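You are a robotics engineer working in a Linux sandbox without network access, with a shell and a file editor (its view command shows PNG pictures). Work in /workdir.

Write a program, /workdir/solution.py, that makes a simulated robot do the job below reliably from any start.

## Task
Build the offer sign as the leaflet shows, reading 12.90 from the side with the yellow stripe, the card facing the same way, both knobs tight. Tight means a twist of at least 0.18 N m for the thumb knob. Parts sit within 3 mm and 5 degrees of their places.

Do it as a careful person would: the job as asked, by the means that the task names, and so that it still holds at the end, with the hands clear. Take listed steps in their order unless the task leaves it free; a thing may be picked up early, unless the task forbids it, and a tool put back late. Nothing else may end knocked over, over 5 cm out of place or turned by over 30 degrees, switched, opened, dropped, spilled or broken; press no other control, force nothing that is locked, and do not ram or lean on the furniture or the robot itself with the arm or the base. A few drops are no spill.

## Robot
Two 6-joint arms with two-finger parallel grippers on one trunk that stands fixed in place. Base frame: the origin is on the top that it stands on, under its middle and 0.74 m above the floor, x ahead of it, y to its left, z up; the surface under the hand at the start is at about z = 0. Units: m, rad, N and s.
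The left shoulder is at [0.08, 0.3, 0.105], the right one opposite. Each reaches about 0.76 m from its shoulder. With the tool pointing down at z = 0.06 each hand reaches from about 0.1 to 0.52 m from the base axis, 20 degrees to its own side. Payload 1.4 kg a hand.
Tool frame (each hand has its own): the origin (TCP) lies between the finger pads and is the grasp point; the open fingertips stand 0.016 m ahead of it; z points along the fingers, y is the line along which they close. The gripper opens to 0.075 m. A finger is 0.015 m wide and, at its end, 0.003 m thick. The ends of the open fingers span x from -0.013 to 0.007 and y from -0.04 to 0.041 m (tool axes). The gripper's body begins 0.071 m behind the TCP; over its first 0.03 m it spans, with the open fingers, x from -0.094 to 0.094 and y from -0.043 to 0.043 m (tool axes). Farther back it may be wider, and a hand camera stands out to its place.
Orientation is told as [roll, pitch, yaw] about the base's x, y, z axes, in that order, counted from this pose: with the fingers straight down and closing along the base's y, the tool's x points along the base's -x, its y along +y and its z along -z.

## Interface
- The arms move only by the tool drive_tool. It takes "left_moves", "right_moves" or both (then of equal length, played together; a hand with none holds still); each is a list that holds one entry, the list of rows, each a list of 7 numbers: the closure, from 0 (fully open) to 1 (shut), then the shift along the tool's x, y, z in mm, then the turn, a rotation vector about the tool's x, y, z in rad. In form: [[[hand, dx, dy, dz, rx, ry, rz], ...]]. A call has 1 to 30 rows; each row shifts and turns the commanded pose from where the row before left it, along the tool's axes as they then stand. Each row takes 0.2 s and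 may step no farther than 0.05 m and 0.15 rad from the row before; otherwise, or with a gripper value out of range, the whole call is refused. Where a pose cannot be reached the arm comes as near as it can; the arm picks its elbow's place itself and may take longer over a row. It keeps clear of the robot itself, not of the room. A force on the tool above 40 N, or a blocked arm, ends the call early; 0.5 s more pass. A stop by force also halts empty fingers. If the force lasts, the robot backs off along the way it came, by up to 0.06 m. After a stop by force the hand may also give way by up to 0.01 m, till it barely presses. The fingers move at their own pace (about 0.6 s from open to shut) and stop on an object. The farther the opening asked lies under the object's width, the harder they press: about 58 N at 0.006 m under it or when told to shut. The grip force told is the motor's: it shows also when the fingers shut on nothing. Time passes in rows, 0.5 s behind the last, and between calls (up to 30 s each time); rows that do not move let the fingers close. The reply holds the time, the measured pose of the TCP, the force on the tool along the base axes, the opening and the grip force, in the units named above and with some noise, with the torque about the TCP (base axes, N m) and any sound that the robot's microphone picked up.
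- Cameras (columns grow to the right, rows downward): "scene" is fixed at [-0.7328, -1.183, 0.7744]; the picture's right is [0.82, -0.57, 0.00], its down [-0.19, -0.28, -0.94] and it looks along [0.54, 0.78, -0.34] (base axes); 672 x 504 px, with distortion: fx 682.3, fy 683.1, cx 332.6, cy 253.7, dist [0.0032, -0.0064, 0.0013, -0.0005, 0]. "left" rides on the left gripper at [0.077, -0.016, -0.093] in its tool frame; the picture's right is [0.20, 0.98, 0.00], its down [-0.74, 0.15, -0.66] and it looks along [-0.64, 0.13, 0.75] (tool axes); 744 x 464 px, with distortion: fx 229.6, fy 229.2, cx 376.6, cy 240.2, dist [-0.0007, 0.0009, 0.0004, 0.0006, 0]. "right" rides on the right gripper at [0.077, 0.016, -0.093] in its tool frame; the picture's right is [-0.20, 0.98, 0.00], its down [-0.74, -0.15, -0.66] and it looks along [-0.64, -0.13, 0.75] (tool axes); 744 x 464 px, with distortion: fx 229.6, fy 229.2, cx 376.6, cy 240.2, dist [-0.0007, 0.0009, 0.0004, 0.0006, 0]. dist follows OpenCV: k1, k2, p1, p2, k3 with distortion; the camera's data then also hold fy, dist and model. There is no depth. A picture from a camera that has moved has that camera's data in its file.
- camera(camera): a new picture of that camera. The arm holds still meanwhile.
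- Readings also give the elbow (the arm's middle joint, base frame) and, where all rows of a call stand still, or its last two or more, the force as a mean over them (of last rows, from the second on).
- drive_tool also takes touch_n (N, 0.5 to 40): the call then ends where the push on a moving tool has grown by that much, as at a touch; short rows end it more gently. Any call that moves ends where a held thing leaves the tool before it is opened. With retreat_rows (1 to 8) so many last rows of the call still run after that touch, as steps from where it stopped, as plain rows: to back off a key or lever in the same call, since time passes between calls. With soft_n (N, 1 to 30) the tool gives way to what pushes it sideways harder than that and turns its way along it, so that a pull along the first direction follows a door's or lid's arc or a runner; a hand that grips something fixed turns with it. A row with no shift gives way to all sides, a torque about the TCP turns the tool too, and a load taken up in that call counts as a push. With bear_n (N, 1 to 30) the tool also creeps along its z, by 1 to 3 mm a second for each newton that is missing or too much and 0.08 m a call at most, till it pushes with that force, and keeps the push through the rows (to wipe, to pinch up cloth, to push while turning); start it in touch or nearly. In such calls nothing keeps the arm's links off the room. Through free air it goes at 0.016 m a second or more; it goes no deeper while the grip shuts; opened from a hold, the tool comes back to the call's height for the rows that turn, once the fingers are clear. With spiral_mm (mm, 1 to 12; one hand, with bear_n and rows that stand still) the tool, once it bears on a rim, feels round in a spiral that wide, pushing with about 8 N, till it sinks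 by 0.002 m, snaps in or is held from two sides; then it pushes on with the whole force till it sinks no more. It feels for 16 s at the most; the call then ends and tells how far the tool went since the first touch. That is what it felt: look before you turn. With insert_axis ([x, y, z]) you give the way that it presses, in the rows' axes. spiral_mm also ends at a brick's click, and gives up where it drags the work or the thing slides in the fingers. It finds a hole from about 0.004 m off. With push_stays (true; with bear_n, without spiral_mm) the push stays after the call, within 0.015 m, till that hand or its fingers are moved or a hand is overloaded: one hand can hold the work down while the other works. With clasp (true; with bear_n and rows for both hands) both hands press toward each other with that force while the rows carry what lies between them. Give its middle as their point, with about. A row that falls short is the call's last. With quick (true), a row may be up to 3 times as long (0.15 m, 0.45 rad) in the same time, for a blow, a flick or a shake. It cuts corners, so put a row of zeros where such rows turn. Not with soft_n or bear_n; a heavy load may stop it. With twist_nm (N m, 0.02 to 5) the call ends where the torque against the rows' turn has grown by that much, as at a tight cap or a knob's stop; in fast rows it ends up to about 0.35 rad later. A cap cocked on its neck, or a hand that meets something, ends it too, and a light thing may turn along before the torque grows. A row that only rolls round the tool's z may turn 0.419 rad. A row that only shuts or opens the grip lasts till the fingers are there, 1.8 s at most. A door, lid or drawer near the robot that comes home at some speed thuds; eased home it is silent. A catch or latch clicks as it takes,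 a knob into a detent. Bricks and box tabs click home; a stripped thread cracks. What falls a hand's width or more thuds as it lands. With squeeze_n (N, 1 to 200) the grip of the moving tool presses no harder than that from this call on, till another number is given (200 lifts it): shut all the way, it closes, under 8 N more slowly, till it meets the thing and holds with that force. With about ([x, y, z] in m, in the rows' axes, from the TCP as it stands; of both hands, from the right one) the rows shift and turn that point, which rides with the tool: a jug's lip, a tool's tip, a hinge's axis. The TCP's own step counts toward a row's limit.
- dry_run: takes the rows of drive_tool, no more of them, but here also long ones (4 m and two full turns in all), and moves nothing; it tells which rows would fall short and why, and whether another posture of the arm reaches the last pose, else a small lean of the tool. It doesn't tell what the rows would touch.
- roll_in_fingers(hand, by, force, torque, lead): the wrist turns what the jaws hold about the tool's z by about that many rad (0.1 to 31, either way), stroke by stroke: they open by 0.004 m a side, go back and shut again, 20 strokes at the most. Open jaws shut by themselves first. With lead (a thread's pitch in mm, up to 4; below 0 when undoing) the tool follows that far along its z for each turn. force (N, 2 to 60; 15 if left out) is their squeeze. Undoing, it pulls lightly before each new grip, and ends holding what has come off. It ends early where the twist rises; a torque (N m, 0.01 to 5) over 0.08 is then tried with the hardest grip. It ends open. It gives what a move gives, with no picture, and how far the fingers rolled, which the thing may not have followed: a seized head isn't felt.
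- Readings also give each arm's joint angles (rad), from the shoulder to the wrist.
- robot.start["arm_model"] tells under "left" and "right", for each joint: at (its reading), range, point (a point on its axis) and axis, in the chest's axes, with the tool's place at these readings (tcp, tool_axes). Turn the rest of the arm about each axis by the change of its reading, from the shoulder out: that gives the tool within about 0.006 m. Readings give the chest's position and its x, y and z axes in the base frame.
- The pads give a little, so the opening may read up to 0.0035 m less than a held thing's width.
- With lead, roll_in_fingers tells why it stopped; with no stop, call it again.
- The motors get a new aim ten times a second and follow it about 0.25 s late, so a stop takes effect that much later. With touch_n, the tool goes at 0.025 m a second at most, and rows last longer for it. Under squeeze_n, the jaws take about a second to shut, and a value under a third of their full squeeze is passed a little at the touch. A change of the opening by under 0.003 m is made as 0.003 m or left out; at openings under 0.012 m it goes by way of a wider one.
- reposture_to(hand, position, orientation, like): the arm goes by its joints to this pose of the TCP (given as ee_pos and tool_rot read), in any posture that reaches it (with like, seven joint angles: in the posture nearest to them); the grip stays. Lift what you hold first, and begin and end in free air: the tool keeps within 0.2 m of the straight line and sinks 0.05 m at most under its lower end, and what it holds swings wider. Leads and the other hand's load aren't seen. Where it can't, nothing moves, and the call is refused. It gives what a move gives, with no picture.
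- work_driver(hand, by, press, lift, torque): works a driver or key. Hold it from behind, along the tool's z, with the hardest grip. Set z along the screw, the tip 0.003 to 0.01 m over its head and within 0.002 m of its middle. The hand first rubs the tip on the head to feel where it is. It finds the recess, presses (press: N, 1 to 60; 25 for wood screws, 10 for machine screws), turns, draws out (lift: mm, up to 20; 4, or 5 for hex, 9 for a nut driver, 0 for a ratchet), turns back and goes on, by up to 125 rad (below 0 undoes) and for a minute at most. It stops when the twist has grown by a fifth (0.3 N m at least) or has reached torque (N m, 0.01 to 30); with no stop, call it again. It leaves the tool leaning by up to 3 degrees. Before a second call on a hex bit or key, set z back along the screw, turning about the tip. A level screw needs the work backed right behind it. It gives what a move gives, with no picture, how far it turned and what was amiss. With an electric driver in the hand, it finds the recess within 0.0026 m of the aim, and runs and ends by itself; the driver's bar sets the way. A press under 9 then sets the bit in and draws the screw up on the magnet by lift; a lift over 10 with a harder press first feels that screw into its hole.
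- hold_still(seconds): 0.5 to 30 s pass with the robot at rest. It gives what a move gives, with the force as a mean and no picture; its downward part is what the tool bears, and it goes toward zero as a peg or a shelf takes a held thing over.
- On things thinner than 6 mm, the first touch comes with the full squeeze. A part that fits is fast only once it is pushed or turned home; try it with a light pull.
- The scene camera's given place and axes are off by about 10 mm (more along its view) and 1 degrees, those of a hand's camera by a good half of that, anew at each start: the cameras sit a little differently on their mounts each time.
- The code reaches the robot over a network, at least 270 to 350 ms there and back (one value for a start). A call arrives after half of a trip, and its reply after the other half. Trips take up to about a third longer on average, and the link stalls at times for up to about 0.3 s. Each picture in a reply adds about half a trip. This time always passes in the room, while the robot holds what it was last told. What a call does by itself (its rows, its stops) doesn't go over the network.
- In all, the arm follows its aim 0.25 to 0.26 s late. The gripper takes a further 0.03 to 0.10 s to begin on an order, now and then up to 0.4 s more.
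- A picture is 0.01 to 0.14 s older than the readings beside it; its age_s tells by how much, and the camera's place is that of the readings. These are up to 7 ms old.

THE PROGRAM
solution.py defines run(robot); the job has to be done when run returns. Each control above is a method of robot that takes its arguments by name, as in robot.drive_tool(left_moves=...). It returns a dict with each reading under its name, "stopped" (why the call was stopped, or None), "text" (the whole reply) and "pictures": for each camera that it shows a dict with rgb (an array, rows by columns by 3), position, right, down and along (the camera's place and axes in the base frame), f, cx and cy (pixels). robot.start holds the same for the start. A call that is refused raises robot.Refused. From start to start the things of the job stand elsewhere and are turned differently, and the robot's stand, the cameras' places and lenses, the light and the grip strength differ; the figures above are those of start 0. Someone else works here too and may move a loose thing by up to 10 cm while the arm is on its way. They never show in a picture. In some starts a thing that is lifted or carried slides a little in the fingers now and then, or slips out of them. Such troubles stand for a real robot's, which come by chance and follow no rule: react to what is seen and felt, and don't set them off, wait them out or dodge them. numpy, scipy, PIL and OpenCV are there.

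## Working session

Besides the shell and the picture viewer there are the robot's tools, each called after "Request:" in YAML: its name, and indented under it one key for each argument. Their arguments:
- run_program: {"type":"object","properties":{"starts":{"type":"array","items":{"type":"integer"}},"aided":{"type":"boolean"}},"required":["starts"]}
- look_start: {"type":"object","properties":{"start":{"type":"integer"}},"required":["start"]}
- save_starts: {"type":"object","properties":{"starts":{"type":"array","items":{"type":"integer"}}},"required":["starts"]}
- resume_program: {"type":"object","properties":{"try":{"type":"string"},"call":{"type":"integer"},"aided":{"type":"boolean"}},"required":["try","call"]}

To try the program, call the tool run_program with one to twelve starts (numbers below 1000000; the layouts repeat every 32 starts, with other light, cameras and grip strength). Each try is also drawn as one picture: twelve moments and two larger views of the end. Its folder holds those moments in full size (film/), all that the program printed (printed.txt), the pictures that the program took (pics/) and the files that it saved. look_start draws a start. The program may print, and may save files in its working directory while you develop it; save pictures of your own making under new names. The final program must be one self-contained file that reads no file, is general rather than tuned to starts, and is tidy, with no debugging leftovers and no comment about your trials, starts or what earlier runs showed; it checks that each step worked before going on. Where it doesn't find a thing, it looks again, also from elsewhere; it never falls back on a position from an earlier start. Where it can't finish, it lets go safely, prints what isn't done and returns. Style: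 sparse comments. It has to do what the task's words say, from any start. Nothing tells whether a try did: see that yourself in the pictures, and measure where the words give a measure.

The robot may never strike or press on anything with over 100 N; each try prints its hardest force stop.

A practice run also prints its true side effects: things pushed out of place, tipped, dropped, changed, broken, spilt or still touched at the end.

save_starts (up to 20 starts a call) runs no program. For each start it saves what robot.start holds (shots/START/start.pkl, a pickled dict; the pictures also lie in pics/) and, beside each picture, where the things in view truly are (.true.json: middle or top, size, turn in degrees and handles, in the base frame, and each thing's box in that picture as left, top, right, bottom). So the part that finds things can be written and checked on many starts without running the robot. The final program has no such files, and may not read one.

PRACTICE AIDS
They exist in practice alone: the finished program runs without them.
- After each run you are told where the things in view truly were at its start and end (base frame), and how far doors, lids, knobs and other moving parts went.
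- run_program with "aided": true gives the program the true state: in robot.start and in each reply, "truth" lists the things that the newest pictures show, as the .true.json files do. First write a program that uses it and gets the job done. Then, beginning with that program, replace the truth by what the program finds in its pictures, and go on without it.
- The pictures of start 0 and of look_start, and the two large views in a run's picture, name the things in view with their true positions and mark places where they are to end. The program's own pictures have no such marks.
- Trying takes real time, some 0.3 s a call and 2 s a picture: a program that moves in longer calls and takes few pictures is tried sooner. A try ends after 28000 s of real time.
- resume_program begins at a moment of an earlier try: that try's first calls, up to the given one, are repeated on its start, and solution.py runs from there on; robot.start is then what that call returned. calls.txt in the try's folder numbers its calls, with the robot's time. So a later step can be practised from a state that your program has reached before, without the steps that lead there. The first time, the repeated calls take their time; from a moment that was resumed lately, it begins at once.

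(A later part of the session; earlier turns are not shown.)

View /workdir/view/a.png

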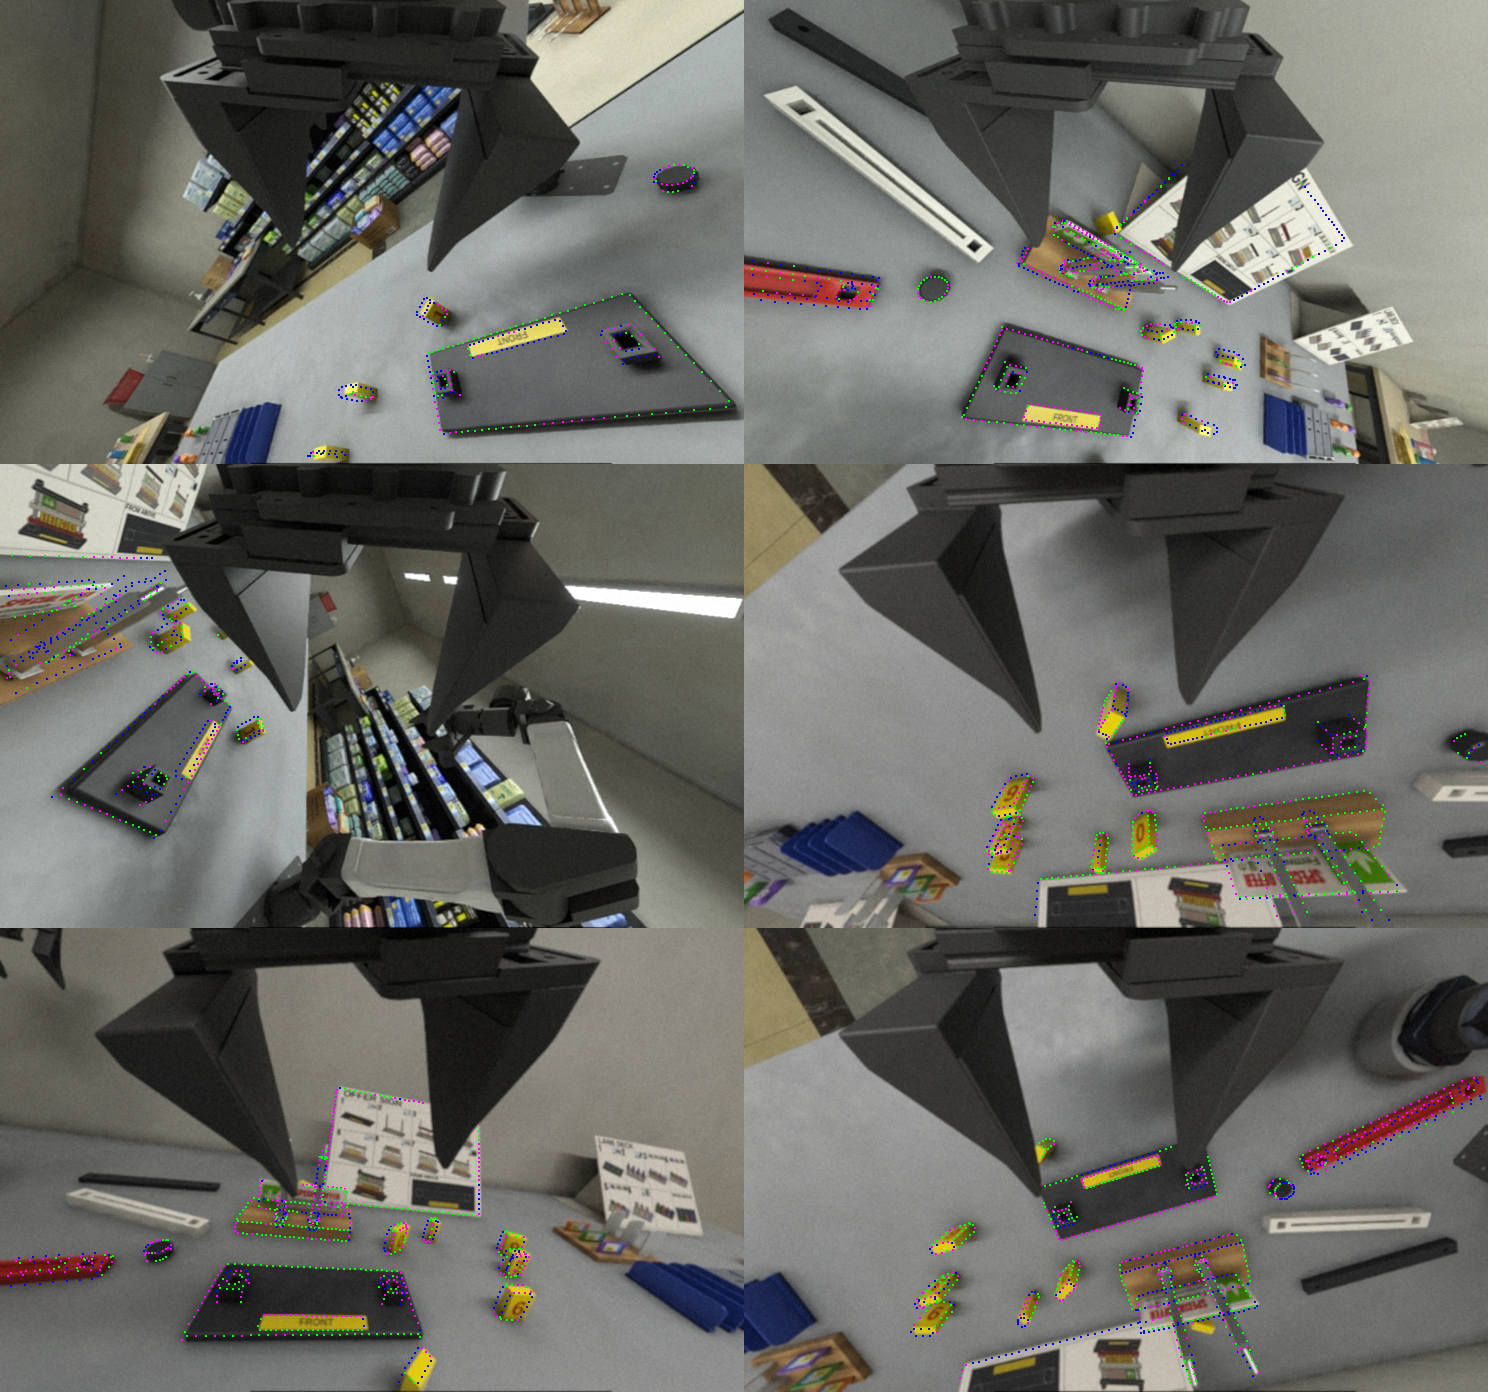

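```bash
cd /workdir && python - <<'E'
import re
s=open('src/k_grasp.py').read()
i=s.index('Plan = namedtuple')
s=s[:i]+'''Plan = namedtuple("Plan", "cost arm grasp width seat")
LIFT = np.array([0.028 * EZ, 0 * EZ])
RESTS = np.concatenate([rot(0, np.arange(4) * QUARTER), rot(1, np.array([QUARTER, -QUARTER]))])


class Seat:
    """Where a part is let go, in the frame of what bears it, and the offsets by which it gets there."""

    def __init__(self, bearer, local, path=LIFT, cost=0, final=True):
        self.bearer, self.local, self.path, self.cost, self.final = bearer, local, np.array(path), cost, final

    def poses(self):
        return self.bearer.T @ shifted(self.local, self.path)


def lifted(T):
    return np.array([shifted(T, lift) for lift in LIFT])


class Grasper(Surveyor):
    """Finds grasps that serve both where a part is and where it has to go."""

    def hold_costs(self, arm, thing, path, among=slice(None)):
        """What it costs to hold a thing with each of the grasps all along a path; inf if it can't be."""
        grasps, boxes = grasps_of(thing.shape), self.obstacles([thing])
        tools = path[..., None, :, :] @ grasps.poses[among]
        gaps = np.broadcast_to(grasps.widths[among] + OPENING, tools.shape[1:-2]).ravel()
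        stages = tools.reshape(len(path), -1, 4, 4)
        costs = np.where(stages[0, :, 2, 2] > 0.05, np.inf, 0)
        for stage in stages:
            left = np.flatnonzero(costs < np.inf)
            costs[left[~within_limits(arm.solve(stage[left]))]] = np.inf
        for stage in stages[::-1]:
            left = np.flatnonzero(costs < np.inf)
            q = arm.solve(stage[left])
            room = self.clearance(arm, q, gaps[left], boxes, working=True)
            slack = np.minimum(np.minimum(q - LOW, HIGH - q).min(1), (q[:, 2] - ELBOW_BEND - 0.15) / 2)
            far = ramp(norm(pos(stage[left])[:, :2] - arm.home[:2]), 0.3, 0.7)
            cost = 1.5 * ramp(room, 0.02, TIGHTEST) ** 2 + ramp(slack, 0.25, 0.04) ** 2 + 0.6 * far
            costs[left] = np.where(room > TIGHTEST, np.maximum(costs[left], cost), np.inf)
        return costs.reshape(tools.shape[1:-2])

    def way_out(self, arm, thing, T, tool, gap):
        """A tool pose clear of a thing at T, with a free straight way to it from the given one."""
        boxes = self.obstacles([thing]) + thing.boxes(T)
        along, back = tool[:3, 0], -tool[:3, 2]
        least = min(TIGHTEST, self.clearance(arm, arm.solve(tool[None]), gap, boxes, working=True)[0] - 0.001)
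        best = None, 0.007
        for way in (unit(EZ + back), back, EZ, unit(back + along), unit(back - along), along, -along):
            poses = shifted(tool, np.arange(1, 9)[:, None] * 0.01 * way)
            q = arm.solve(poses)
            count = np.cumprod(within_limits(q, 0.02)).sum()
            count = np.cumprod(self.clearance(arm, q[:count], gap, boxes, working=True) > least).sum()
            for pose, room in zip(poses, self.clearance(arm, q[:count], gap, boxes)):
                if room > best[1] + 0.001:
                    best = pose, room
                if room > 0.018:
                    return pose
        return best[0]

    def best_plan(self, thing, options):
        """The cheapest of (cost, arm, grasp's index, seat) whose approach and retreat are free too."""
        grasps = grasps_of(thing.shape)
        for cost, arm, k, seat in sorted(options, key=lambda option: option[0])[:60]:
            grasp, width = grasps.poses[k], grasps.widths[k]
            if cost < np.inf and all(self.way_out(arm, thing, T, T @ grasp, width + OPENING) is not None
                                     for T in (thing.T, seat.poses()[-1])):
                return Plan(cost, arm, grasp, width, seat)
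        return None

    def free_spots(self, thing, turns):
        """Poses in which a thing can be set down on the table, clear of all else."""
        places = grid(np.arange(0.08, 0.62, 0.035), np.arange(-0.7, 0.7, 0.035), [0])
        places = places[self.on_bench(places) & (np.minimum(*(norm(places - arm.home) for arm in self.arms)) < 0.5)]
        rests = thing.shape.resting(turns)[RNG.integers(len(turns), size=2500)]
        poses = frame(places[RNG.integers(len(places), size=2500)], rot(2, RNG.uniform(0, 2 * np.pi, 2500))) @ rests
        room = gaps_to_boxes(apply(poses, thing.shape.rim), 0, self.obstacles([thing])).min(1)
        return poses[room > 0.022][:500]

    def plan(self, thing, seats):
        """A plan that takes a thing to one of seats, or else one that sets it down to be grasped anew."""
        grasps = grasps_of(thing.shape)
        fetch = {arm: grasps.costs + self.hold_costs(arm, thing, lifted(thing.T)) for arm in self.arms}
        bring = {arm: np.array([seat.cost + self.hold_costs(arm, thing, seat.poses()) for seat in seats])
                 for arm in self.arms}
        totals = {arm: fetch[arm] + bring[arm].min(0) for arm in self.arms}
        direct = self.best_plan(thing, [(totals[arm][k], arm, k, seats[bring[arm][:, k].argmin()])
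                                        for arm in self.arms for k in np.argsort(totals[arm])[:60]])
        floor = min((grasps.costs + costs).min() for costs in bring.values())
        if thing.shape in IN_HOLDER and thing.T[2, 2] > 0.9 or direct and direct.cost < floor + 1.3:
            return direct
        spots = self.free_spots(thing, UPRIGHT)
        onward = np.full(len(spots), np.inf)
        for arm in self.arms:
            costs = grasps.costs + bring[arm].min(0)
            among = grasps.various(costs, 10)
            ways = costs[among] + self.hold_costs(arm, thing, lifted(spots), among)
            onward = np.minimum(onward, ways.min(1, initial=np.inf))
        handy = np.argsort(onward)[:min(60, np.isfinite(onward).sum())]
        options = self.set_down_options(thing, fetch, spots[handy], 2 * onward[handy])
        if direct:
            return self.best_plan(thing, [o for o in options if o[0] + 0.5 < 2 * direct.cost]) or direct
        plan = self.best_plan(thing, options)
        if plan is None and len(handy):
            spots, goal = self.free_spots(thing, RESTS if thing.T[2, 2] < 0.9 else UPRIGHT)[:200], spots[handy[0]]
            plan = self.best_plan(thing, self.set_down_options(
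                thing, fetch, spots, 6 * norm(pos(spots) - pos(goal)) + 3 * (1 - spots[:, 2, 2])))
        return plan

    def set_down_options(self, thing, fetch, spots, costs):
        seats, options = [Seat(self.base, inv(self.base.T) @ spot, final=False) for spot in spots], []
        for arm in self.arms:
            among = grasps_of(thing.shape).various(fetch[arm], 50)
            totals = costs[:, None] + fetch[arm][among] + self.hold_costs(arm, thing, lifted(spots), among)
            options += [(totals[i, k], arm, among[k], seats[i]) for i, k in np.argwhere(totals < np.inf)]
        return options
'''
open('src/k_grasp.py','w').write(s)
s=open('src/c_shapes.py').read().replace('self.badge, self.lift = None, 0.028','self.badge = None');open('src/c_shapes.py','w').write(s)
E
cat > src/n_seats.py <<'E'
# ---------------------------------------------------------------- where the parts go

PRICE = "12.90"
TILE_PLACES = dict(zip(PRICE, np.array([-63.5, -30, -3.5, 23.5, 60.5]) * MM))
FEET = {POST: 0.018, TILE_RAIL: 0.039, CARD_RAIL: 0.09, CARD: 0.104, TOP_RAIL: 0.164, KNOB: 0.176}
FEET.update(dict.fromkeys(TILES.values(), 0.045))
STUD_TOP = 0.188


def place(shape, x=0, yaw=0):
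    """A part's place in the frame of the base."""
    return frame((x, 0, FEET[shape] + (shape.size[2] - BASE.size[2]) / 2), rot(2, yaw))


def rises(*heights):
    return np.outer(heights, EZ)


def post_seats(base, x):
    return [Seat(base, place(POST, x, yaw), rises(0.026, 0)) for yaw in np.arange(4) * QUARTER]


def rail_seats(base, shape, drops):
    top = STUD_TOP + 0.007 - FEET[shape]
    return [Seat(base, place(shape, 0, yaw), rises(*np.linspace(top, drop, 2 + int((top - drop) / 0.04))), 25 * drop)
            for yaw in (0, np.pi) for drop in drops]


def tile_seats(rail, mark):
    shape = TILES[mark]
    entry, end = {".": (0.014, 0.014), "9": (0.018, 0)}.get(mark, (0.003, 0))
    path = [(entry, 0, 0.056), (entry, 0, 0.014), (entry, 0, 0), (end, 0, 0)]
    return [Seat(rail, inv(place(TILE_RAIL)) @ place(shape, TILE_PLACES[mark]), path)]


def card_seats(rail):
    return [Seat(rail, inv(place(CARD_RAIL)) @ place(CARD), rises(0.014, 0))]


def knob_seats(base, x):
    return [Seat(base, place(KNOB, x, yaw), rises(0.02, 0)) for yaw in np.arange(12) * np.pi / 6]
E
cat > dev/plans.py <<'E'
from lay import *
def desc(p):
    if p is None: return 'NONE'
    t=p.seat.poses()[-1]@p.grasp;z=t[:3,2];tilt=np.degrees(np.arccos(-z[2]))*np.sign(t[2,0]+1e-9)
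    tip=apply(p.grasp,TIP)*1000
    return '%s%.1f w%d t%d (%d,%d)'%(p.arm.name[0],p.cost,p.width*1000,tilt,tip[0],tip[2])+(' d%d'%(1000*p.seat.path[-1][2]) if p.seat.path[-1][2] else '')
for s,th in layouts().items():
    if len(sys.argv)>1 and s not in sys.argv[1:]: continue
    j=job_for(th,Grasper);out=[];t0=time.time();b=j.base
    steps=[(j.posts[0],post_seats(b,-.1)),(j.posts[1],post_seats(b,.1)),(j.rails[0],rail_seats(b,TILE_RAIL,[0,.01,.02,.035,.06]))]
    steps+=[(j.tile[m],tile_seats(j.rails[0],m)) for m in '12.90']
    steps+=[(j.rails[1],rail_seats(b,CARD_RAIL,[0,.015])),(j.card,card_seats(j.rails[1])),(j.rails[2],rail_seats(b,TOP_RAIL,[0]))]
    steps+=[(k,knob_seats(b,x)) for k,x in zip(j.knobs,(-.1,.1))]
    for thing,S in steps:
        o=[]
        for _ in range(4):
            p=j.plan(thing,S);o.append(desc(p))
            if p is None or p.seat.final: break
            thing.T=p.seat.poses()[-1]
        out.append(' > '.join(o));thing.T=S[0].bearer.T@S[0].local
        if thing.shape is TILES['.']: thing.T=thing.T@frame((.014,0,0))
        if thing.shape is TILES['9']: j.tile['.'].T=j.tile['.'].T@frame((-.014,0,0))
    print(s,'%.0fs'%(time.time()-t0),' | '.join(n+':'+o for n,o in zip('P P TR 1 2 . 9 0 CR C TOP K K'.split(),out)),flush=True)
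E
cd dev && (timeout 560 python plans.py 0 1 2 3 4 & timeout 560 python plans.py 5 6 7 8 9 30; wait)
```

```text
0 10s P:l0.2 w12 t-37 (0,-3) | P:l0.2 w12 t-14 (0,13) | TR:l1.9 w24 t29 (-110,0) d20 | 1:l0.2 w14 t-22 (0,-2) > l0.1 w14 t22 (-10,7) | 2:r1.2 w14 t-7 (-4,-2) > l0.4 w14 t14 (-13,7) | .:l1.6 w14 t0 (-4,12) | 9:l0.7 w14 t7 (4,6) | 0:l1.0 w37 t0 (0,-2) > l0.5 w14 t14 (4,-2) | CR:l1.0 w24 t-37 (-99,-2) | C:l0.4 w4 t-29 (-68,4) | TOP:l6.1 w24 t-14 (-110,0) > l1.4 w24 t-30 (110,0) | K:l0.3 w28 t-29 (0,-2) | K:l0.8 w28 t-22 (0,-3)
5 11s P:l0.3 w12 t-37 (0,-3) | P:l0.4 w12 t-37 (0,-3) | TR:l1.9 w24 t-37 (-76,0) d35 | 1:l1.0 w14 t-37 (0,-2) > l0.4 w14 t45 (0,6) | 2:r1.4 w14 t-14 (4,-2) > l0.7 w14 t0 (-13,6) | .:r2.3 w17 t14 (0,7) | 9:r1.9 w14 t-7 (13,6) | 0:r1.8 w37 t-29 (0,-2) > l0.8 w14 t-37 (13,12) | CR:l0.4 w24 t-37 (87,-2) | C:l0.2 w4 t-37 (0,4) | TOP:l1.1 w24 t-29 (-22,-1) | K:l0.7 w28 t-22 (0,-2) | K:l0.3 w28 t-30 (0,-3)
1 8s P:l0.5 w12 t-37 (4,-3) | P:r0.3 w12 t-37 (0,-3) | TR:l2.3 w24 t-37 (-76,0) d35 | 1:r1.2 w14 t-37 (-10,6) | 2:r2.2 w35 t0 (0,-2) > l1.1 w14 t-7 (-4,13) | .:r1.2 w17 t37 (0,12) | 9:r0.9 w14 t0 (13,6) | 0:r0.5 w14 t-22 (-4,-2) > r0.2 w14 t45 (4,6) | CR:l0.6 w24 t-45 (-99,-2) | C:r0.3 w4 t-37 (0,4) | TOP:l0.9 w24 t-45 (0,1) | K:l0.3 w28 t29 (0,-2) | K:l0.4 w28 t-37 (0,-2)
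6 12s P:l0.4 w12 t-37 (0,-3) | P:l0.4 w12 t-37 (0,-3) | TR:l1.8 w24 t30 (98,0) d10 | 1:l0.2 w14 t22 (0,7) | 2:l1.1 w14 t-22 (4,-2) > l0.4 w14 t14 (-13,7) | .:l1.8 w14 t0 (-4,12) | 9:r1.4 w14 t-45 (-4,-2) > l0.5 w14 t14 (13,7) | 0:l0.9 w37 t-45 (0,-2) > l0.3 w14 t22 (4,-2) | CR:r1.5 w24 t-45 (110,-2) | C:r0.6 w4 t-22 (68,4) | TOP:l6.9 w24 t-45 (0,1) > l1.6 w24 t30 (110,0) | K:NONE | K:l0.7 w28 t-22 (0,-3)
2 6s P:l0.2 w12 t-37 (0,-3) | P:l0.2 w12 t-30 (0,13) | TR:l2.9 w24 t-37 (-99,0) d60 | 1:l0.1 w14 t22 (-10,7) | 2:l1.5 w14 t22 (-13,7) | .:l1.3 w17 t0 (0,12) | 9:l1.5 w14 t14 (13,-2) | 0:l1.0 w14 t-30 (-4,-2) > l0.5 w14 t14 (4,-2) | CR:l1.2 w24 t-37 (-99,-2) | C:l0.3 w4 t-29 (-68,4) | TOP:NONE | K:l0.2 w28 t-29 (0,-2) | K:l0.9 w28 t-22 (0,-3)
7 5s P:l0.2 w12 t-37 (0,-3) | P:l0.2 w12 t-14 (0,13) | TR:l2.1 w24 t-37 (77,0) d35 | 1:l1.5 w14 t-37 (-10,13) | 2:NONE | .:l1.8 w14 t-7 (4,6) | 9:l1.1 w14 t7 (4,6) | 0:l1.0 w37 t0 (0,-2) > l0.5 w14 t45 (4,-2) | CR:l1.2 w24 t-37 (77,-2) | C:l0.1 w4 t-37 (0,4) | TOP:NONE | K:l0.3 w28 t-29 (0,-2) | K:l0.7 w28 t-22 (0,-2)
3 8s P:r0.4 w12 t-37 (0,-3) | P:r0.3 w12 t-37 (0,-3) | TR:l2.1 w24 t-37 (77,0) d35 | 1:r1.2 w14 t-37 (-10,6) | 2:r2.4 w14 t-30 (4,7) > l1.1 w14 t-7 (-4,13) | .:r2.2 w17 t22 (0,-12) | 9:r1.0 w14 t-7 (4,13) | 0:r0.4 w37 t0 (0,-2) > r0.2 w14 t45 (4,6) | CR:l0.9 w24 t-45 (98,-2) | C:r0.2 w4 t-37 (0,4) | TOP:l0.9 w24 t-45 (0,1) | K:l0.2 w28 t-30 (0,-3) | K:r0.3 w28 t-29 (0,-2)
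8 8s P:r0.3 w12 t-37 (0,-3) | P:r0.2 w12 t-37 (0,-3) | TR:l2.1 w24 t-37 (-76,0) d35 | 1:r1.8 w14 t-22 (0,-2) > l0.8 w14 t-7 (0,13) | 2:r2.3 w14 t14 (-4,-2) > l1.0 w14 t-7 (-4,13) | .:r1.3 w17 t-7 (0,13) | 9:r1.6 w36 t0 (0,-2) > r0.8 w14 t0 (13,6) | 0:r0.4 w14 t-14 (-4,-2) > r0.2 w14 t45 (4,6) | CR:l0.5 w24 t-45 (-99,-2) | C:r0.1 w4 t-37 (0,4) | TOP:l0.8 w24 t-22 (44,0) | K:l0.1 w28 t-30 (0,-3) | K:l0.4 w28 t-37 (0,-2)
4 5s P:l0.2 w12 t-37 (0,-3) | P:l0.2 w12 t-14 (0,13) | TR:l2.1 w24 t-37 (-76,0) d35 | 1:l1.1 w14 t-37 (-10,6) | 2:NONE | .:l1.2 w17 t-30 (0,13) | 9:l0.8 w14 t0 (13,6) | 0:l0.8 w14 t0 (4,6) | CR:l1.3 w24 t-37 (0,-2) > l0.4 w24 t-37 (-88,-2) | C:l0.1 w4 t-37 (0,4) | TOP:NONE | K:l0.4 w28 t-30 (0,-3) | K:l0.6 w28 t-22 (0,-3)
9 7s P:l0.4 w12 t-37 (4,-3) | P:r0.3 w12 t-37 (0,-3) | TR:l1.6 w24 t37 (-99,0) d20 | 1:r1.4 w31 t30 (0,7) | 2:l1.9 w35 t0 (0,-2) > l1.0 w14 t0 (-4,6) | .:r1.6 w17 t22 (0,13) | 9:r1.8 w36 t0 (0,-2) > r0.9 w14 t0 (13,6) | 0:l1.3 w14 t-37 (13,12) | CR:l0.6 w24 t-37 (87,-2) | C:r0.3 w4 t-37 (0,4) | TOP:l0.9 w24 t-45 (0,1) | K:l0.6 w28 t-37 (0,-2) | K:l0.6 w28 t-30 (0,-3)
30 8s P:r0.3 w12 t-37 (0,-3) | P:r0.5 w12 t-37 (0,-3) | TR:l3.8 w24 t0 (0,-2) > r1.7 w24 t22 (54,0) d20 | 1:r0.7 w14 t7 (0,-2) > r0.4 w14 t45 (0,6) | 2:l1.7 w14 t-45 (-4,-2) > r0.7 w14 t0 (-13,6) | .:r1.6 w17 t-37 (0,12) | 9:r5.3 w36 t-59 (0,13) > r0.9 w14 t14 (13,7) | 0:r1.1 w14 t-37 (13,12) | CR:r0.7 w24 t-37 (-88,-2) | C:r0.6 w4 t-30 (0,-10) | TOP:l1.3 w24 t-45 (44,1) | K:l0.5 w28 t-37 (0,-2) | K:r0.3 w28 t-37 (0,-2)
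```

```bash
cd /workdir && cat > src/m_handle.py <<'E'
# ---------------------------------------------------------------- picking up and putting down

IN_HAND = np.array([1.5, 0.3, 1.5, 10, 30, 10]) * 1e-3
SEATED = np.array([1, 0.7, 1, 10, 5, 10]) * 1e-3
PADS = frame(TIP)


def foot_points(shape):
    return grid([-0.5, 0.5], [0], [-0.5]) * shape.size


class Handler(Grasper):
    """Takes parts up and brings them to their seats, guided by the cameras."""

    def fetch(self, thing, plan):
        arm, gap, drive = plan.arm, plan.width + OPENING, self.drive
        self.park(self.other(arm))
        drive.grip(arm, gap)
        self.go(arm, arm.solve(self.way_out(arm, thing, thing.T, thing.T @ plan.grasp, gap)))
        note("near", self.look(arm)[thing], thing)
        drive.line(arm, thing.T @ plan.grasp, push=0)
        note("at", self.look(arm)[thing], thing)
        drive.settle(arm, thing.T @ plan.grasp, grid([0], [0], [0.016]), 0.0012, tries=3)
        drive.grip(arm, 0, 200 if thing.shape.size[0] > 0.2 or thing.shape in (POST, KNOB) else 30)
        note("gap", arm.gap, None)
        if not -0.005 < arm.gap - plan.width < 0.003:
            raise Trouble(f"the {thing.name} is not between the fingers")
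        slip = between(PADS, inv(arm.tool()) @ thing.T @ plan.grasp @ PADS) * [1, 0, 1, 0, 1, 0]
        self.put(thing, nudged(PADS, slip) @ inv(plan.grasp @ PADS), IN_HAND, arm, TIP)
        arm.held = thing
        drive.line(arm, shifted(arm.tool(), LIFT[0]))
        note("lifted", self.look(arm)[thing], thing)

    def hover(self, arm, seat):
        thing = arm.held
        self.go(arm, arm.solve(seat.poses()[0] @ inv(thing.T)))
        for _ in range(2):
            note("hover", self.look(arm)[thing], thing)
            self.drive.settle(arm, seat.poses()[0] @ inv(thing.T), apply(thing.T, foot_points(thing.shape)), 0.0007)
        note("hover", self.look(arm)[thing], thing)

    def release(self, arm, T):
        thing = arm.held
        self.drive.grip(arm, arm.gap + OPENING + 0.002)
        self.put(thing, T, SEATED)
        arm.held = None
        self.drive.line(arm, self.way_out(arm, thing, T, arm.tool(), arm.gap))
        note("released", self.look(arm)[thing], thing)
E
cat >> dev/common.py <<'E'
JOB=[None];LOG=[None]
def say(*a):
    if LOG[0] is None: LOG[0]=open('log.txt','w')
    print(*a,file=LOG[0],flush=True)
def r1(v,k=1000): return np.round(np.asarray(v,float)*k,1).tolist()
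def truth_of(job,thing):
    """true pose (yaw only) in the belief's frame, from the newest reply that listed it"""
    rob=job.drive.robot;tr=list(rob.truth.values());tb=[t for t in tr if t['name']=='sign base']
    if not tb: return None
    G=job.base.T@inv(tpose(tb[0]));P=thing.pose()
    c=[t for t in getattr(rob,'now',[]) if tname(t['name'])==thing.name]
    if not c: return None
    T=min((G@tpose(t) for t in c),key=lambda T:norm(pos(T)-pos(P)))
    return T if norm(pos(T)-pos(P))<0.05 else None
def note(what,val,thing):
    job=JOB[0];s='%4d %s %s'%(job.drive.robot.n,what,np.round(val,4) if val is not None else None)
    if thing is not None and thing.T is not None:
        B=inv(job.base.T);P=B@thing.pose();T=truth_of(job,thing)
        s+=' %s bel %s tilt %s yaw %.1f'%(thing.name,r1(pos(P)+[0,0,.018]),r1(P[:2,2]),np.degrees(yaw_of(P)))
        if T is not None: s+=' err %s %.1f'%(r1(pos(P)-pos(B@T)),np.degrees(wrap(yaw_of(P)-yaw_of(B@T),QUARTER)))
    say(s)
def resume(path,robot,cls):
    robot=Rec(robot);job=restore(path,robot);job.__class__=cls;JOB[0]=job
    for t in job.truth: robot.truth[(t['name'],tuple(t['centre']))]=t
    return robot,job
def fix_gauge(job):
    job.correct(np.eye(len(job.cov))[job.base.slots],1e10*np.eye(6),np.zeros(6))
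E
cat > dev/r_post.py <<'E'
def run(robot):
    robot,job=resume('/workdir/runs/012_start1/survey.pkl',robot,Handler);d=job.drive;fix_gauge(job);job.pictures=[]
    try:
        for post,x in zip(job.posts,(-.1,.1)):
            plan=job.plan(post,post_seats(job.base,x));arm,seat=plan.arm,plan.seat
            job.fetch(post,plan);job.hover(arm,seat)
            for h in (0.020,0.013,0.006,-0.001,-0.004):
                d.line(arm,seat.bearer.T@shifted(seat.local,h*EZ)@inv(post.T),0.002,push=0);note('down %g'%h,None,post)
                note(' look',job.look(arm)[post],post)
            job.release(arm,seat.poses()[-1])
    except Exception: print(traceback.format_exc()[-700:])
    dump(job,'posts.pkl')
E
python tools/build.py dev/common.py dev/r_post.py; tail -3 runs/012_start1/calls.txt
```

```text
73 216.4 s drive_tool
74 216.7 s camera
75 224.9 s drive_tool
```

Request:
resume_program:
  try: "012_start1"
  call: 75
  aided: true

```text
start 1: the program ran to its end; ended at 359 s after 73 calls; force stops 0; side effects: none; picture: runs/013_start1/film.png
truly, at the start (base frame, m): tile rail middle [0.493, 0.174, 0.007], turned 86.0 degrees; card rail middle [0.317, 0.245, 0.01], turned -54.0 degrees; top rail middle [0.435, 0.208, 0.006], turned -86.0 degrees; sign post middle [0.425, -0.038, 0.091], turned -87.0 degrees; sign post middle [0.429, -0.098, 0.091], turned -87.0 degrees; offer card middle [0.471, -0.066, 0.043], turned -87.0 degrees; figure one tile middle [0.267, -0.393, 0.025], turned -148.0 degrees; figure two tile middle [0.353, -0.216, 0.025], turned -6.0 degrees; decimal point tile middle [0.239, -0.23, 0.025], turned -120.0 degrees; figure nine tile middle [0.425, -0.326, 0.025], turned -134.0 degrees; figure zero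 tile middle [0.395, -0.381, 0.025], turned 13.0 degrees; thumb knob middle [0.154, 0.312, 0.01], turned -22.0 degrees; thumb knob middle [0.083, 0.077, 0.01], turned 121.0 degrees; figure three tile middle [0.315, -0.4, 0.025], turned -86.0 degrees; figure six tile middle [0.235, -0.33, 0.025], turned -92.0 degrees; offer sign leaflet middle [0.618, -0.289, 0.133], turned -88.0 degrees
truly, at the end (base frame, m): tile rail middle [0.493, 0.174, 0.007], turned 86.0 degrees; card rail middle [0.317, 0.245, 0.01], turned -54.0 degrees; top rail middle [0.435, 0.208, 0.006], turned -86.0 degrees; sign post middle [0.25, 0.05, 0.099], turned -90.0 degrees; sign post middle [0.25, -0.15, 0.099], turned -90.0 degrees; offer card middle [0.47, -0.065, 0.043], turned -87.0 degrees; figure one tile middle [0.267, -0.393, 0.025], turned -148.0 degrees; figure two tile middle [0.353, -0.216, 0.025], turned -6.0 degrees; decimal point tile middle [0.239, -0.23, 0.025], turned -120.0 degrees; figure nine tile middle [0.425, -0.326, 0.025], turned -134.0 degrees; figure zero tile middle [0.395, -0.381, 0.025], turned 13.0 degrees; thumb knob middle [0.154, 0.312, 0.01], turned -22.0 degrees; thumb knob middle [0.083, 0.077, 0.01], turned 121.0 degrees; sign base middle [0.25, -0.05, 0.018], turned -90.0 degrees; figure six tile middle [0.235, -0.33, 0.025], turned -92.0 degrees; post holder middle [0.446, -0.066, 0.012], turned -87.0 degrees
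```

```bash
cd /workdir && cat $(ls -d runs/*/ | tail -1)log.txt
```

```text
  79 near 0.6026 post bel [-11.2, 177.2, 91.2] tilt [-6.2, -14.3] yaw 2.6 err [0.8, 2.2, 0.2] -0.4
  81 at 0.7671 post bel [-11.7, 177.3, 91.0] tilt [-5.7, -14.0] yaw 2.6 err [0.3, 2.3, 0.0] -0.4
  85 gap 0.0112
  87 lifted 0.7302 post bel [-15.1, 175.3, 119.2] tilt [-10.5, -13.2] yaw 2.5 err [-0.1, 2.3, 4.2] -0.5
  89 hover 0.6452 post bel [-104.6, 2.1, 126.9] tilt [14.9, 6.3] yaw 1.1 err [-1.6, 0.1, 5.9] 0.1
  96 hover 0.6774 post bel [-99.3, -1.4, 131.3] tilt [-4.7, 0.0] yaw -0.2 err [-1.3, 0.6, 6.3] -0.2
 100 hover 0.7258 post bel [-99.8, -0.7, 130.0] tilt [-1.0, 0.3] yaw -0.0 err [-1.8, 0.3, 7.0] -0.0
 101 down 0.02 None post bel [-99.3, -1.5, 124.6] tilt [3.3, -0.9] yaw -0.3 err [-0.3, -0.5, 5.6] -0.3
 102  look 0.6613 post bel [-99.8, -1.0, 125.3] tilt [-0.1, -0.6] yaw -0.0 err [-0.8, 0.0, 6.3] -0.0
 103 down 0.013 None post bel [-100.8, 0.3, 114.8] tilt [4.6, -4.1] yaw -0.3 err [-1.8, 0.3, 5.8] -0.3
 104  look 0.7321 post bel [-100.9, -0.0, 114.9] tilt [2.5, -3.1] yaw -0.4 err [-1.9, -0.0, 5.9] -0.4
 105 down 0.006 None post bel [-100.2, -0.9, 107.5] tilt [5.1, -3.7] yaw -0.0 err [-1.2, -0.9, 5.5] -0.0
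 106  look 0.7692 post bel [-100.7, -0.4, 108.2] tilt [3.6, -1.9] yaw 0.2 err [-1.7, -0.4, 6.2] 0.2
 107 down -0.001 None post bel [-101.0, 0.1, 105.1] tilt [4.3, -4.6] yaw 0.1 err [-1.0, 0.1, 6.1] 0.1
 108  look 0.8462 post bel [-101.1, -0.3, 105.7] tilt [1.0, -2.5] yaw 0.1 err [-1.1, -0.3, 6.7] 0.1
 109 down -0.004 None post bel [-100.2, -1.2, 105.0] tilt [5.6, -3.4] yaw 0.0 err [-1.2, -1.2, 6.0] 0.0
 110  look 0.8462 post bel [-100.8, -0.6, 105.6] tilt [1.3, -3.2] yaw 0.1 err [-1.8, -0.6, 6.6] 0.1
 113 released 0.6087 post bel [-99.7, 0.3, 102.5] tilt [-7.6, -1.4] yaw 0.1 err [0.3, 0.3, 3.5] 0.1
 117 near 0.6562 post bel [47.8, 179.4, 91.4] tilt [-6.9, -7.7] yaw 4.0 err [-0.2, 1.4, 0.4] 1.0
 119 at 0.5921 post bel [47.6, 179.2, 91.4] tilt [-6.1, -7.3] yaw 4.0 err [-0.4, 1.2, 0.4] 1.0
 121 gap 0.0112
 123 lifted 0.5909 post bel [45.8, 181.8, 116.6] tilt [-7.4, -14.0] yaw 4.4 err [-0.2, 2.8, 2.6] 0.4
 125 hover 0.6032 post bel [100.9, -1.4, 127.1] tilt [7.5, 4.6] yaw 0.2 err [-0.1, 0.6, 3.1] 0.2
 131 hover 0.6667 post bel [99.9, -0.7, 128.3] tilt [-0.8, 3.2] yaw -0.1 err [-0.1, 1.3, 2.3] -0.1
 135 hover 0.6984 post bel [100.1, -0.4, 129.8] tilt [3.4, -1.6] yaw -0.3 err [0.1, 0.6, 2.8] -0.3
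 136 down 0.02 None post bel [100.2, -0.2, 123.9] tilt [-2.1, 1.1] yaw 0.3 err [0.2, 1.8, 2.9] 0.3
 137  look 0.6825 post bel [100.0, -0.8, 123.8] tilt [-0.9, 4.3] yaw 0.3 err [0.0, 1.2, 2.8] 0.3
 138 down 0.013 None post bel [100.3, 1.7, 116.0] tilt [-1.1, -8.2] yaw -0.5 err [0.3, 0.7, 3.0] 0.5
 139  look 0.7368 post bel [100.6, 1.7, 115.8] tilt [-0.1, -9.9] yaw -0.6 err [0.6, 0.7, 2.8] 0.4
 140 down 0.006 None post bel [100.2, 2.3, 109.9] tilt [-1.6, -11.2] yaw -0.4 err [0.2, 1.3, 2.9] -0.4
 141  look 0.717 post bel [100.0, 1.7, 109.7] tilt [-0.6, -9.4] yaw -0.4 err [0.0, 0.7, 2.7] -0.4
 142 down -0.001 None post bel [100.0, 1.9, 103.6] tilt [-2.0, -10.8] yaw -0.2 err [0.0, 0.9, 3.6] -0.2
 143  look 0.6444 post bel [99.9, 1.6, 103.3] tilt [-1.1, -8.3] yaw -0.2 err [-0.1, 0.6, 3.3] -0.2
 144 down -0.004 None post bel [100.1, 2.0, 102.3] tilt [-0.3, -9.3] yaw -0.1 err [0.1, 1.0, 3.3] -0.1
 145  look 0.6744 post bel [100.0, 1.7, 102.3] tilt [-0.3, -7.1] yaw -0.1 err [0.0, 0.7, 3.3] -0.1
 148 released 0.6392 post bel [99.8, 1.5, 102.3] tilt [-0.3, -3.4] yaw 0.1 err [-0.2, 1.5, 3.3] 0.1
```

```bash
cd /workdir/dev && cat > v2.py <<'E'
from off import *
j=restore(latest(1,'posts.pkl'));print(len(j.pictures))
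P=j.pictures
ims=[P[i].rgb[::-1,::-1,::-1] for i in (0,2,5,10,11,23)]
cv2.imwrite('/workdir/view/a.png',np.vstack([np.hstack(ims[k:k+2]) for k in range(0,len(ims)-1,2)]))
E
python v2.py; python -c "
import json
for t in json.load(open('/workdir/shots/1/pics/000_scene.true.json'))[:3] if isinstance(json.load(open('/workdir/shots/1/pics/000_scene.true.json')),list) else json.load(open('/workdir/shots/1/pics/000_scene.true.json')).items(): print(str(t)[:700])"
```

```text
24
('time_s', 0.0)
('things', [{'name': 'tile rail', 'centre': [0.493, 0.174, 0.007], 'size': [0.236, 0.024, 0.014], 'yaw': 86.0, 'tilt': 0, 'foot_top_z': [0.0, 0.014], 'box': [51, 294, 186, 346]}, {'name': 'card rail', 'centre': [0.317, 0.245, 0.01], 'size': [0.236, 0.024, 0.02], 'yaw': -54.0, 'tilt': 0, 'foot_top_z': [0.0, 0.02], 'box': [110, 321, 191, 422]}, {'name': 'top rail', 'centre': [0.435, 0.208, 0.006], 'size': [0.236, 0.024, 0.012], 'yaw': -86.0, 'tilt': 0, 'foot_top_z': [0.0, 0.012], 'box': [51, 306, 189, 369]}, {'name': 'sign post', 'centre': [0.425, -0.038, 0.091], 'size': [0.02, 0.02, 0.17], 'yaw': -87.0, 'tilt': 0, 'foot_top_z': [0.006, 0.176], 'box': [256, 192, 272, 282]}, {'name': 'sign post
```

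View /workdir/view/a.png

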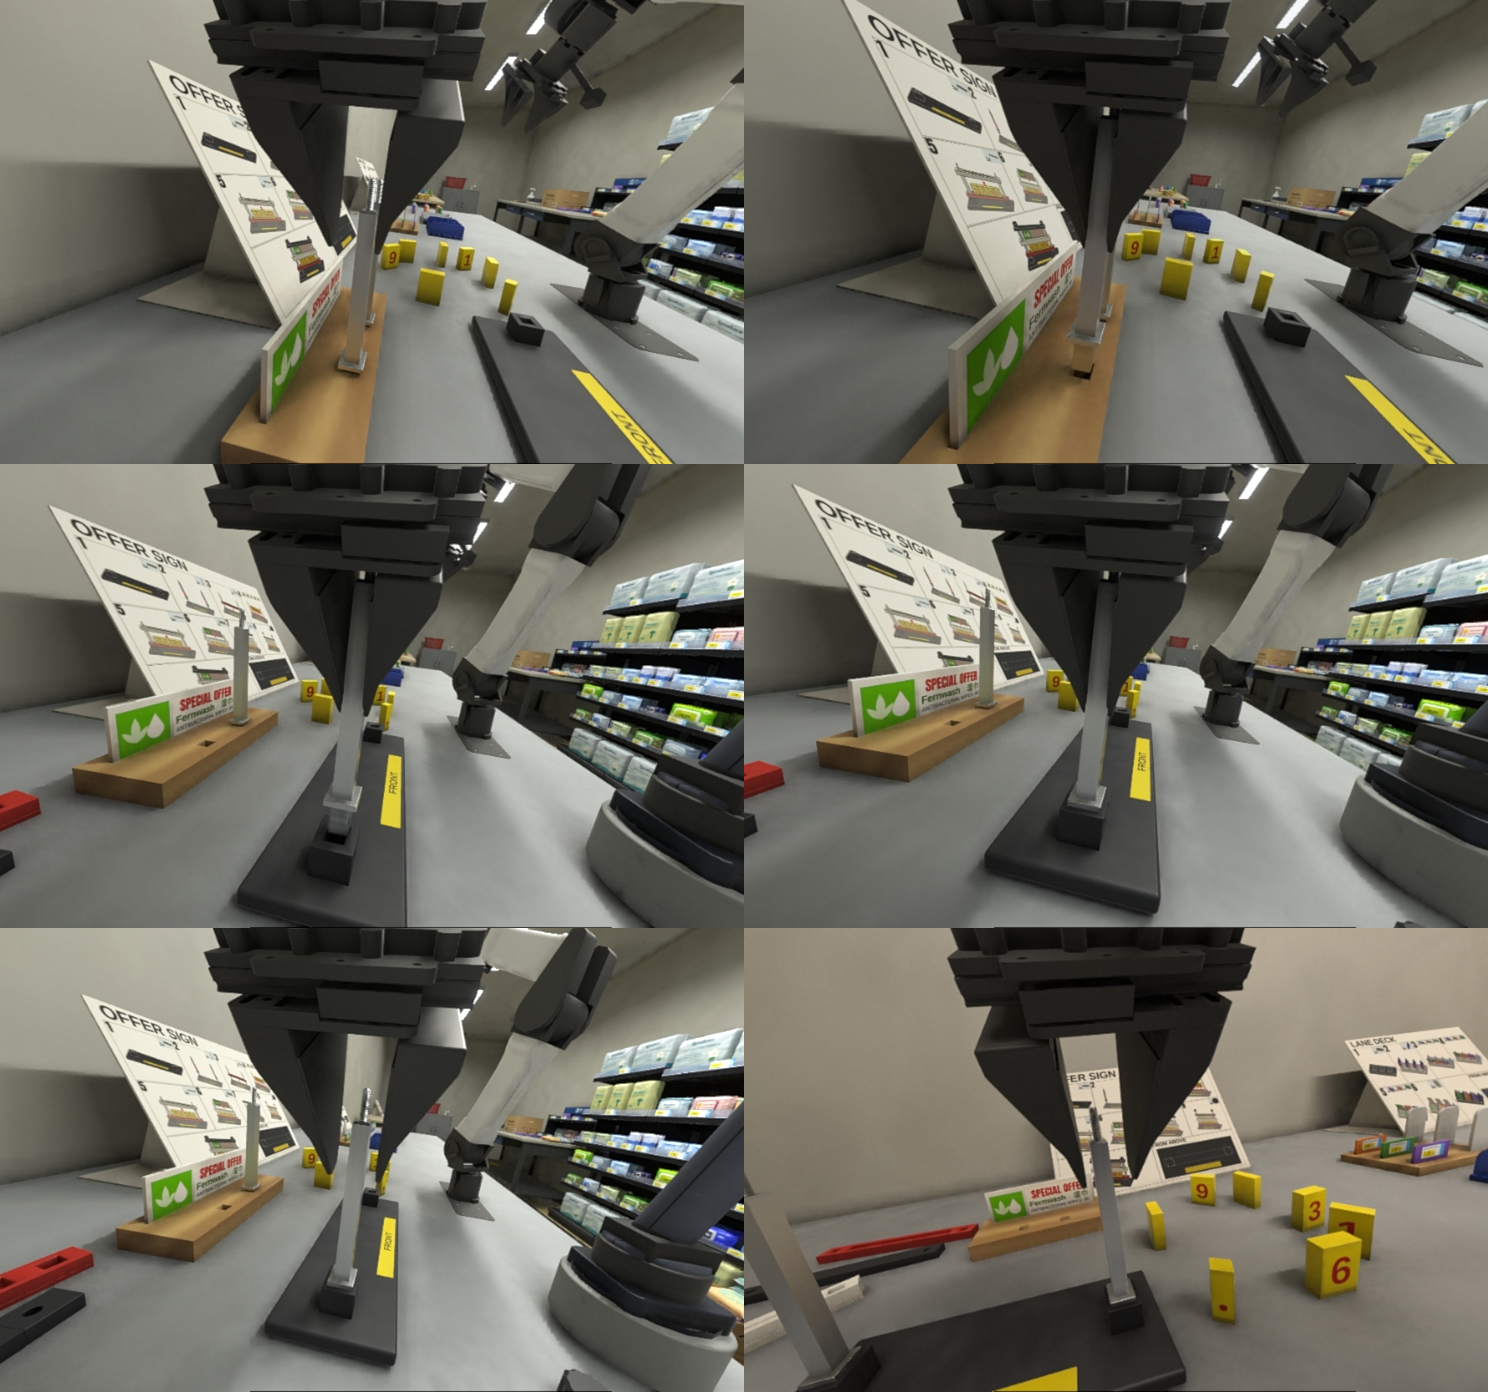

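```bash
cd /workdir && python - <<'E'
s=open('src/c_shapes.py').read()
s=s.replace('.box((20, 20, 2.5), (0, 0, 18), painted=False)','.box((20, 20, 3), (0, 0, 22), painted=False)')
open('src/c_shapes.py','w').write(s)
s=open('src/n_seats.py').read().replace('POST: 0.018','POST: 0.014').replace('0.188','0.184').replace('rises(0.026, 0)','rises(0.03, 0)');open('src/n_seats.py','w').write(s)
E
cd dev && cat >> off.py <<'E'
def lines(p,items,k,point,size):
    """zoomed crop with thin model edges"""
    u0=p.pixels(apply(inv(p.pose()),point));M=np.array([[k,0,size*k/2-k*u0[0]],[0,k,size*k/2-k*u0[1]]])
    im=cv2.warpAffine(np.ascontiguousarray(p.rgb[...,::-1]),M,(size*k,size*k),flags=cv2.INTER_CUBIC)
    for shape,T in items:
        o=Outline(p,shape,T,[])
        if len(o.points):
            for u in o.project(T)[0]: cv2.circle(im,tuple(np.round((M@np.r_[u,1])*4).astype(int).tolist()),5,(0,255,0) if shape is not BASE else (255,0,255),-1,cv2.LINE_AA,2)
    return im[::-1,::-1].copy()
def sheet(ims,n,name='a'):
    ims=list(ims)
    while len(ims)%n: ims.append(ims[0]*0)
    cv2.imwrite(f'/workdir/view/{name}.png',np.vstack([np.hstack(ims[k:k+n]) for k in range(0,len(ims),n)]))
E
cat > v3.py <<'E'
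from off import *
j=restore(latest(1,'posts.pkl'));P=j.pictures;ims=[]
j.things=[j.base,j.holder,j.card,*j.rails,*j.tiles]
for i,x in ((11,-.1),(23,.1),(23,-.1),(10,-.1)):
    p=P[i];j.wander(p.arm,p.q+1)
    for _ in range(2): j.take_in(p)
    T=j.base.T@place(POST,x)
    for z in (-.06,.07): ims.append(lines(p,[(POST,T),(BASE,j.base.T)],6,apply(T,np.array([0,0,z])),64))
sheet(ims,4)
E
python v3.py
```

```text
(no output)
```

View /workdir/view/a.png

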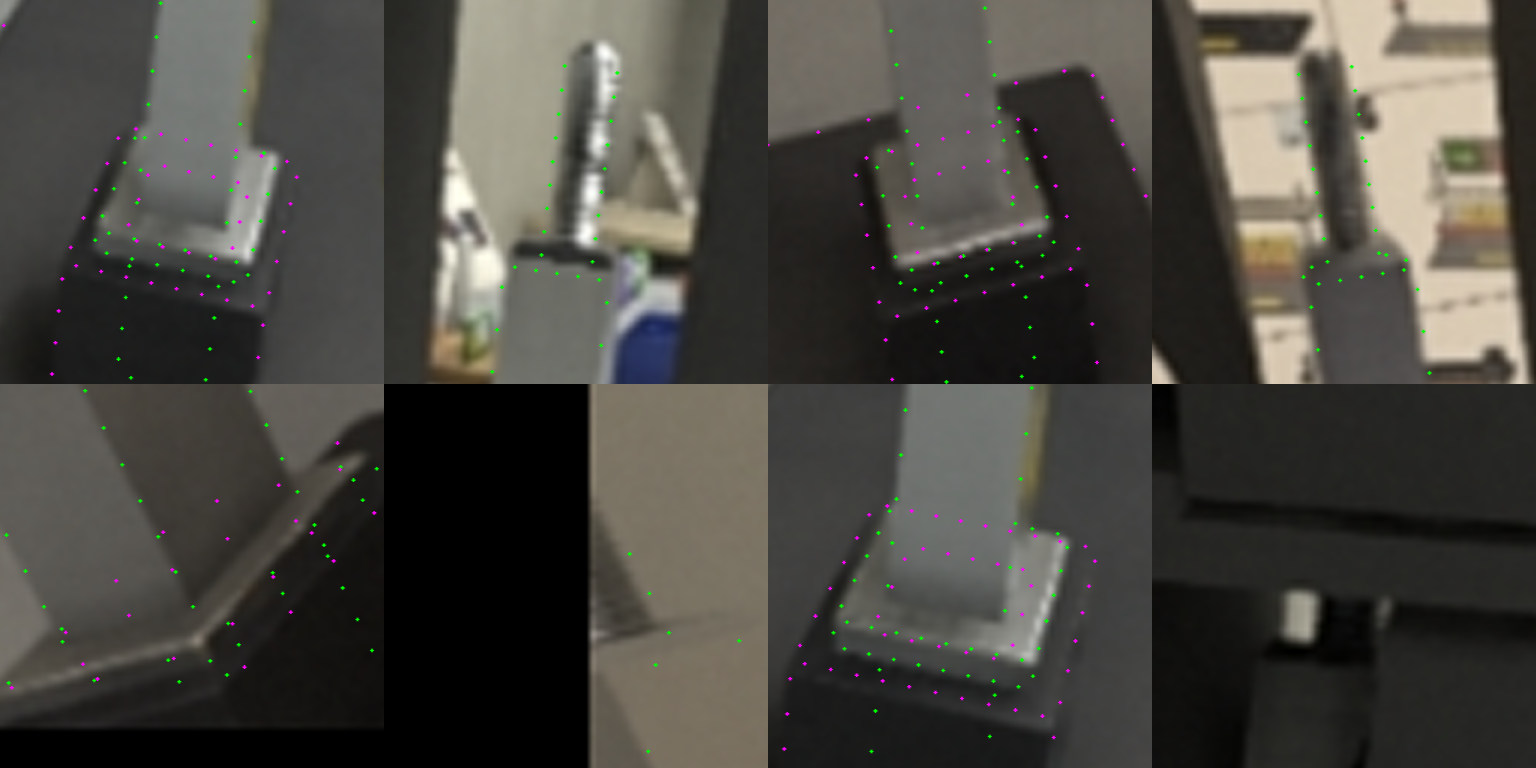

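```bash
cd /workdir && python - <<'E'
s=open('src/c_shapes.py').read()
s=s.replace('.box((12, 12, 146)).box((20, 20, 3), (0, 0, 22), painted=False)','.box((12, 12, 148)).box((20, 20, 4), (0, 0, 22), painted=False)').replace('.rod(3, 146, 170, rims=1).box((5, 5, 24), (0, 0, 146)','.rod(3, 148, 170, rims=1).box((5, 5, 22), (0, 0, 148)')
open('src/c_shapes.py','w').write(s)
s=open('src/n_seats.py').read().replace('TILE_RAIL: 0.039','TILE_RAIL: 0.04').replace('STUD_TOP = 0.184','SHOULDER, STUD_TOP = 0.162, 0.184').replace('TOP_RAIL: 0.164, KNOB: 0.176','TOP_RAIL: 0.162, KNOB: 0.174').replace('0.045))','0.046))').replace('CARD_RAIL: 0.09, CARD: 0.104','CARD_RAIL: 0.091, CARD: 0.105')
s=s.replace('''    top = STUD_TOP + 0.007 - FEET[shape]
    return [Seat(base, place(shape, 0, yaw), rises(*np.linspace(top, drop, 2 + int((top - drop) / 0.04))), 25 * drop)
            for yaw in (0, np.pi) for drop in drops]''','''    heights = np.r_[STUD_TOP + np.array([0.007, -0.005]), SHOULDER + 0.003, SHOULDER - np.arange(0.005, 0.2, 0.025)]
    heights -= FEET[shape]
    return [Seat(base, place(shape, 0, yaw), rises(*heights[heights > drop + 0.004], drop), 25 * drop)
            for yaw in (0, np.pi) for drop in drops]''').replace('rises(0.03, 0)','rises(0.03, 0.017, 0)')
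open('src/n_seats.py','w').write(s)
s=open('dev/common.py').read().replace("if T is not None: s+=' err %s %.1f'%(r1(pos(P)-pos(B@T)),np.degrees(wrap(yaw_of(P)-yaw_of(B@T),QUARTER)))","if T is not None: s+=' err %s %.1f t%s'%(r1(pos(P)-pos(B@T)),np.degrees(wrap(yaw_of(P)-yaw_of(B@T),QUARTER)),TILT[0])")
s=s.replace("    T=min((G@tpose(t) for t in c),key=lambda T:norm(pos(T)-pos(P)))\n","    t=min(c,key=lambda t:norm(pos(G@tpose(t))-pos(P)));T=G@tpose(t);TILT[0]=t.get('tilt')\n").replace("JOB=[None];","JOB=[None];TILT=[0];")
open('dev/common.py','w').write(s)
E
cat > dev/r_rail.py <<'E'
def run(robot):
    robot,job=resume('/workdir/runs/013_start1/posts.pkl',robot,Handler);d=job.drive;job.pictures=[]
    for post,x in zip(job.posts,(-.1,.1)): job.put(post,job.base.T@place(POST,x),SEATED)
    try:
        rail=job.rails[0]
        plan=job.plan(rail,rail_seats(job.base,TILE_RAIL,[0,.01,.02,.035,.06]));arm,seat=plan.arm,plan.seat
        job.fetch(rail,plan);job.hover(arm,seat);dump(job,'hover.pkl')
        for k in range(1,len(seat.path)):
            T=seat.poses()[k];d.line(arm,T@inv(rail.T),0.002,push=0);note('down %.3f'%seat.path[k][2],rail.pose()[2,3]-T[2,3],rail)
            note(' look',job.look(arm)[rail],rail)
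            if rail.pose()[2,3]-T[2,3]>0.004: raise Trouble('stuck')
        job.release(arm,seat.bearer.T@seat.local)
    except Exception: print(traceback.format_exc()[-700:])
    dump(job,'rail.pkl')
E
python tools/build.py dev/common.py dev/r_rail.py; tail -3 runs/013_start1/calls.txt; head -3 runs/013_start1/calls.txt
```

```text
146 354.1 s drive_tool
147 358.5 s drive_tool
148 358.9 s camera
1 1.6 s reposture_to
2 5.0 s drive_tool
3 8.5 s drive_tool
```

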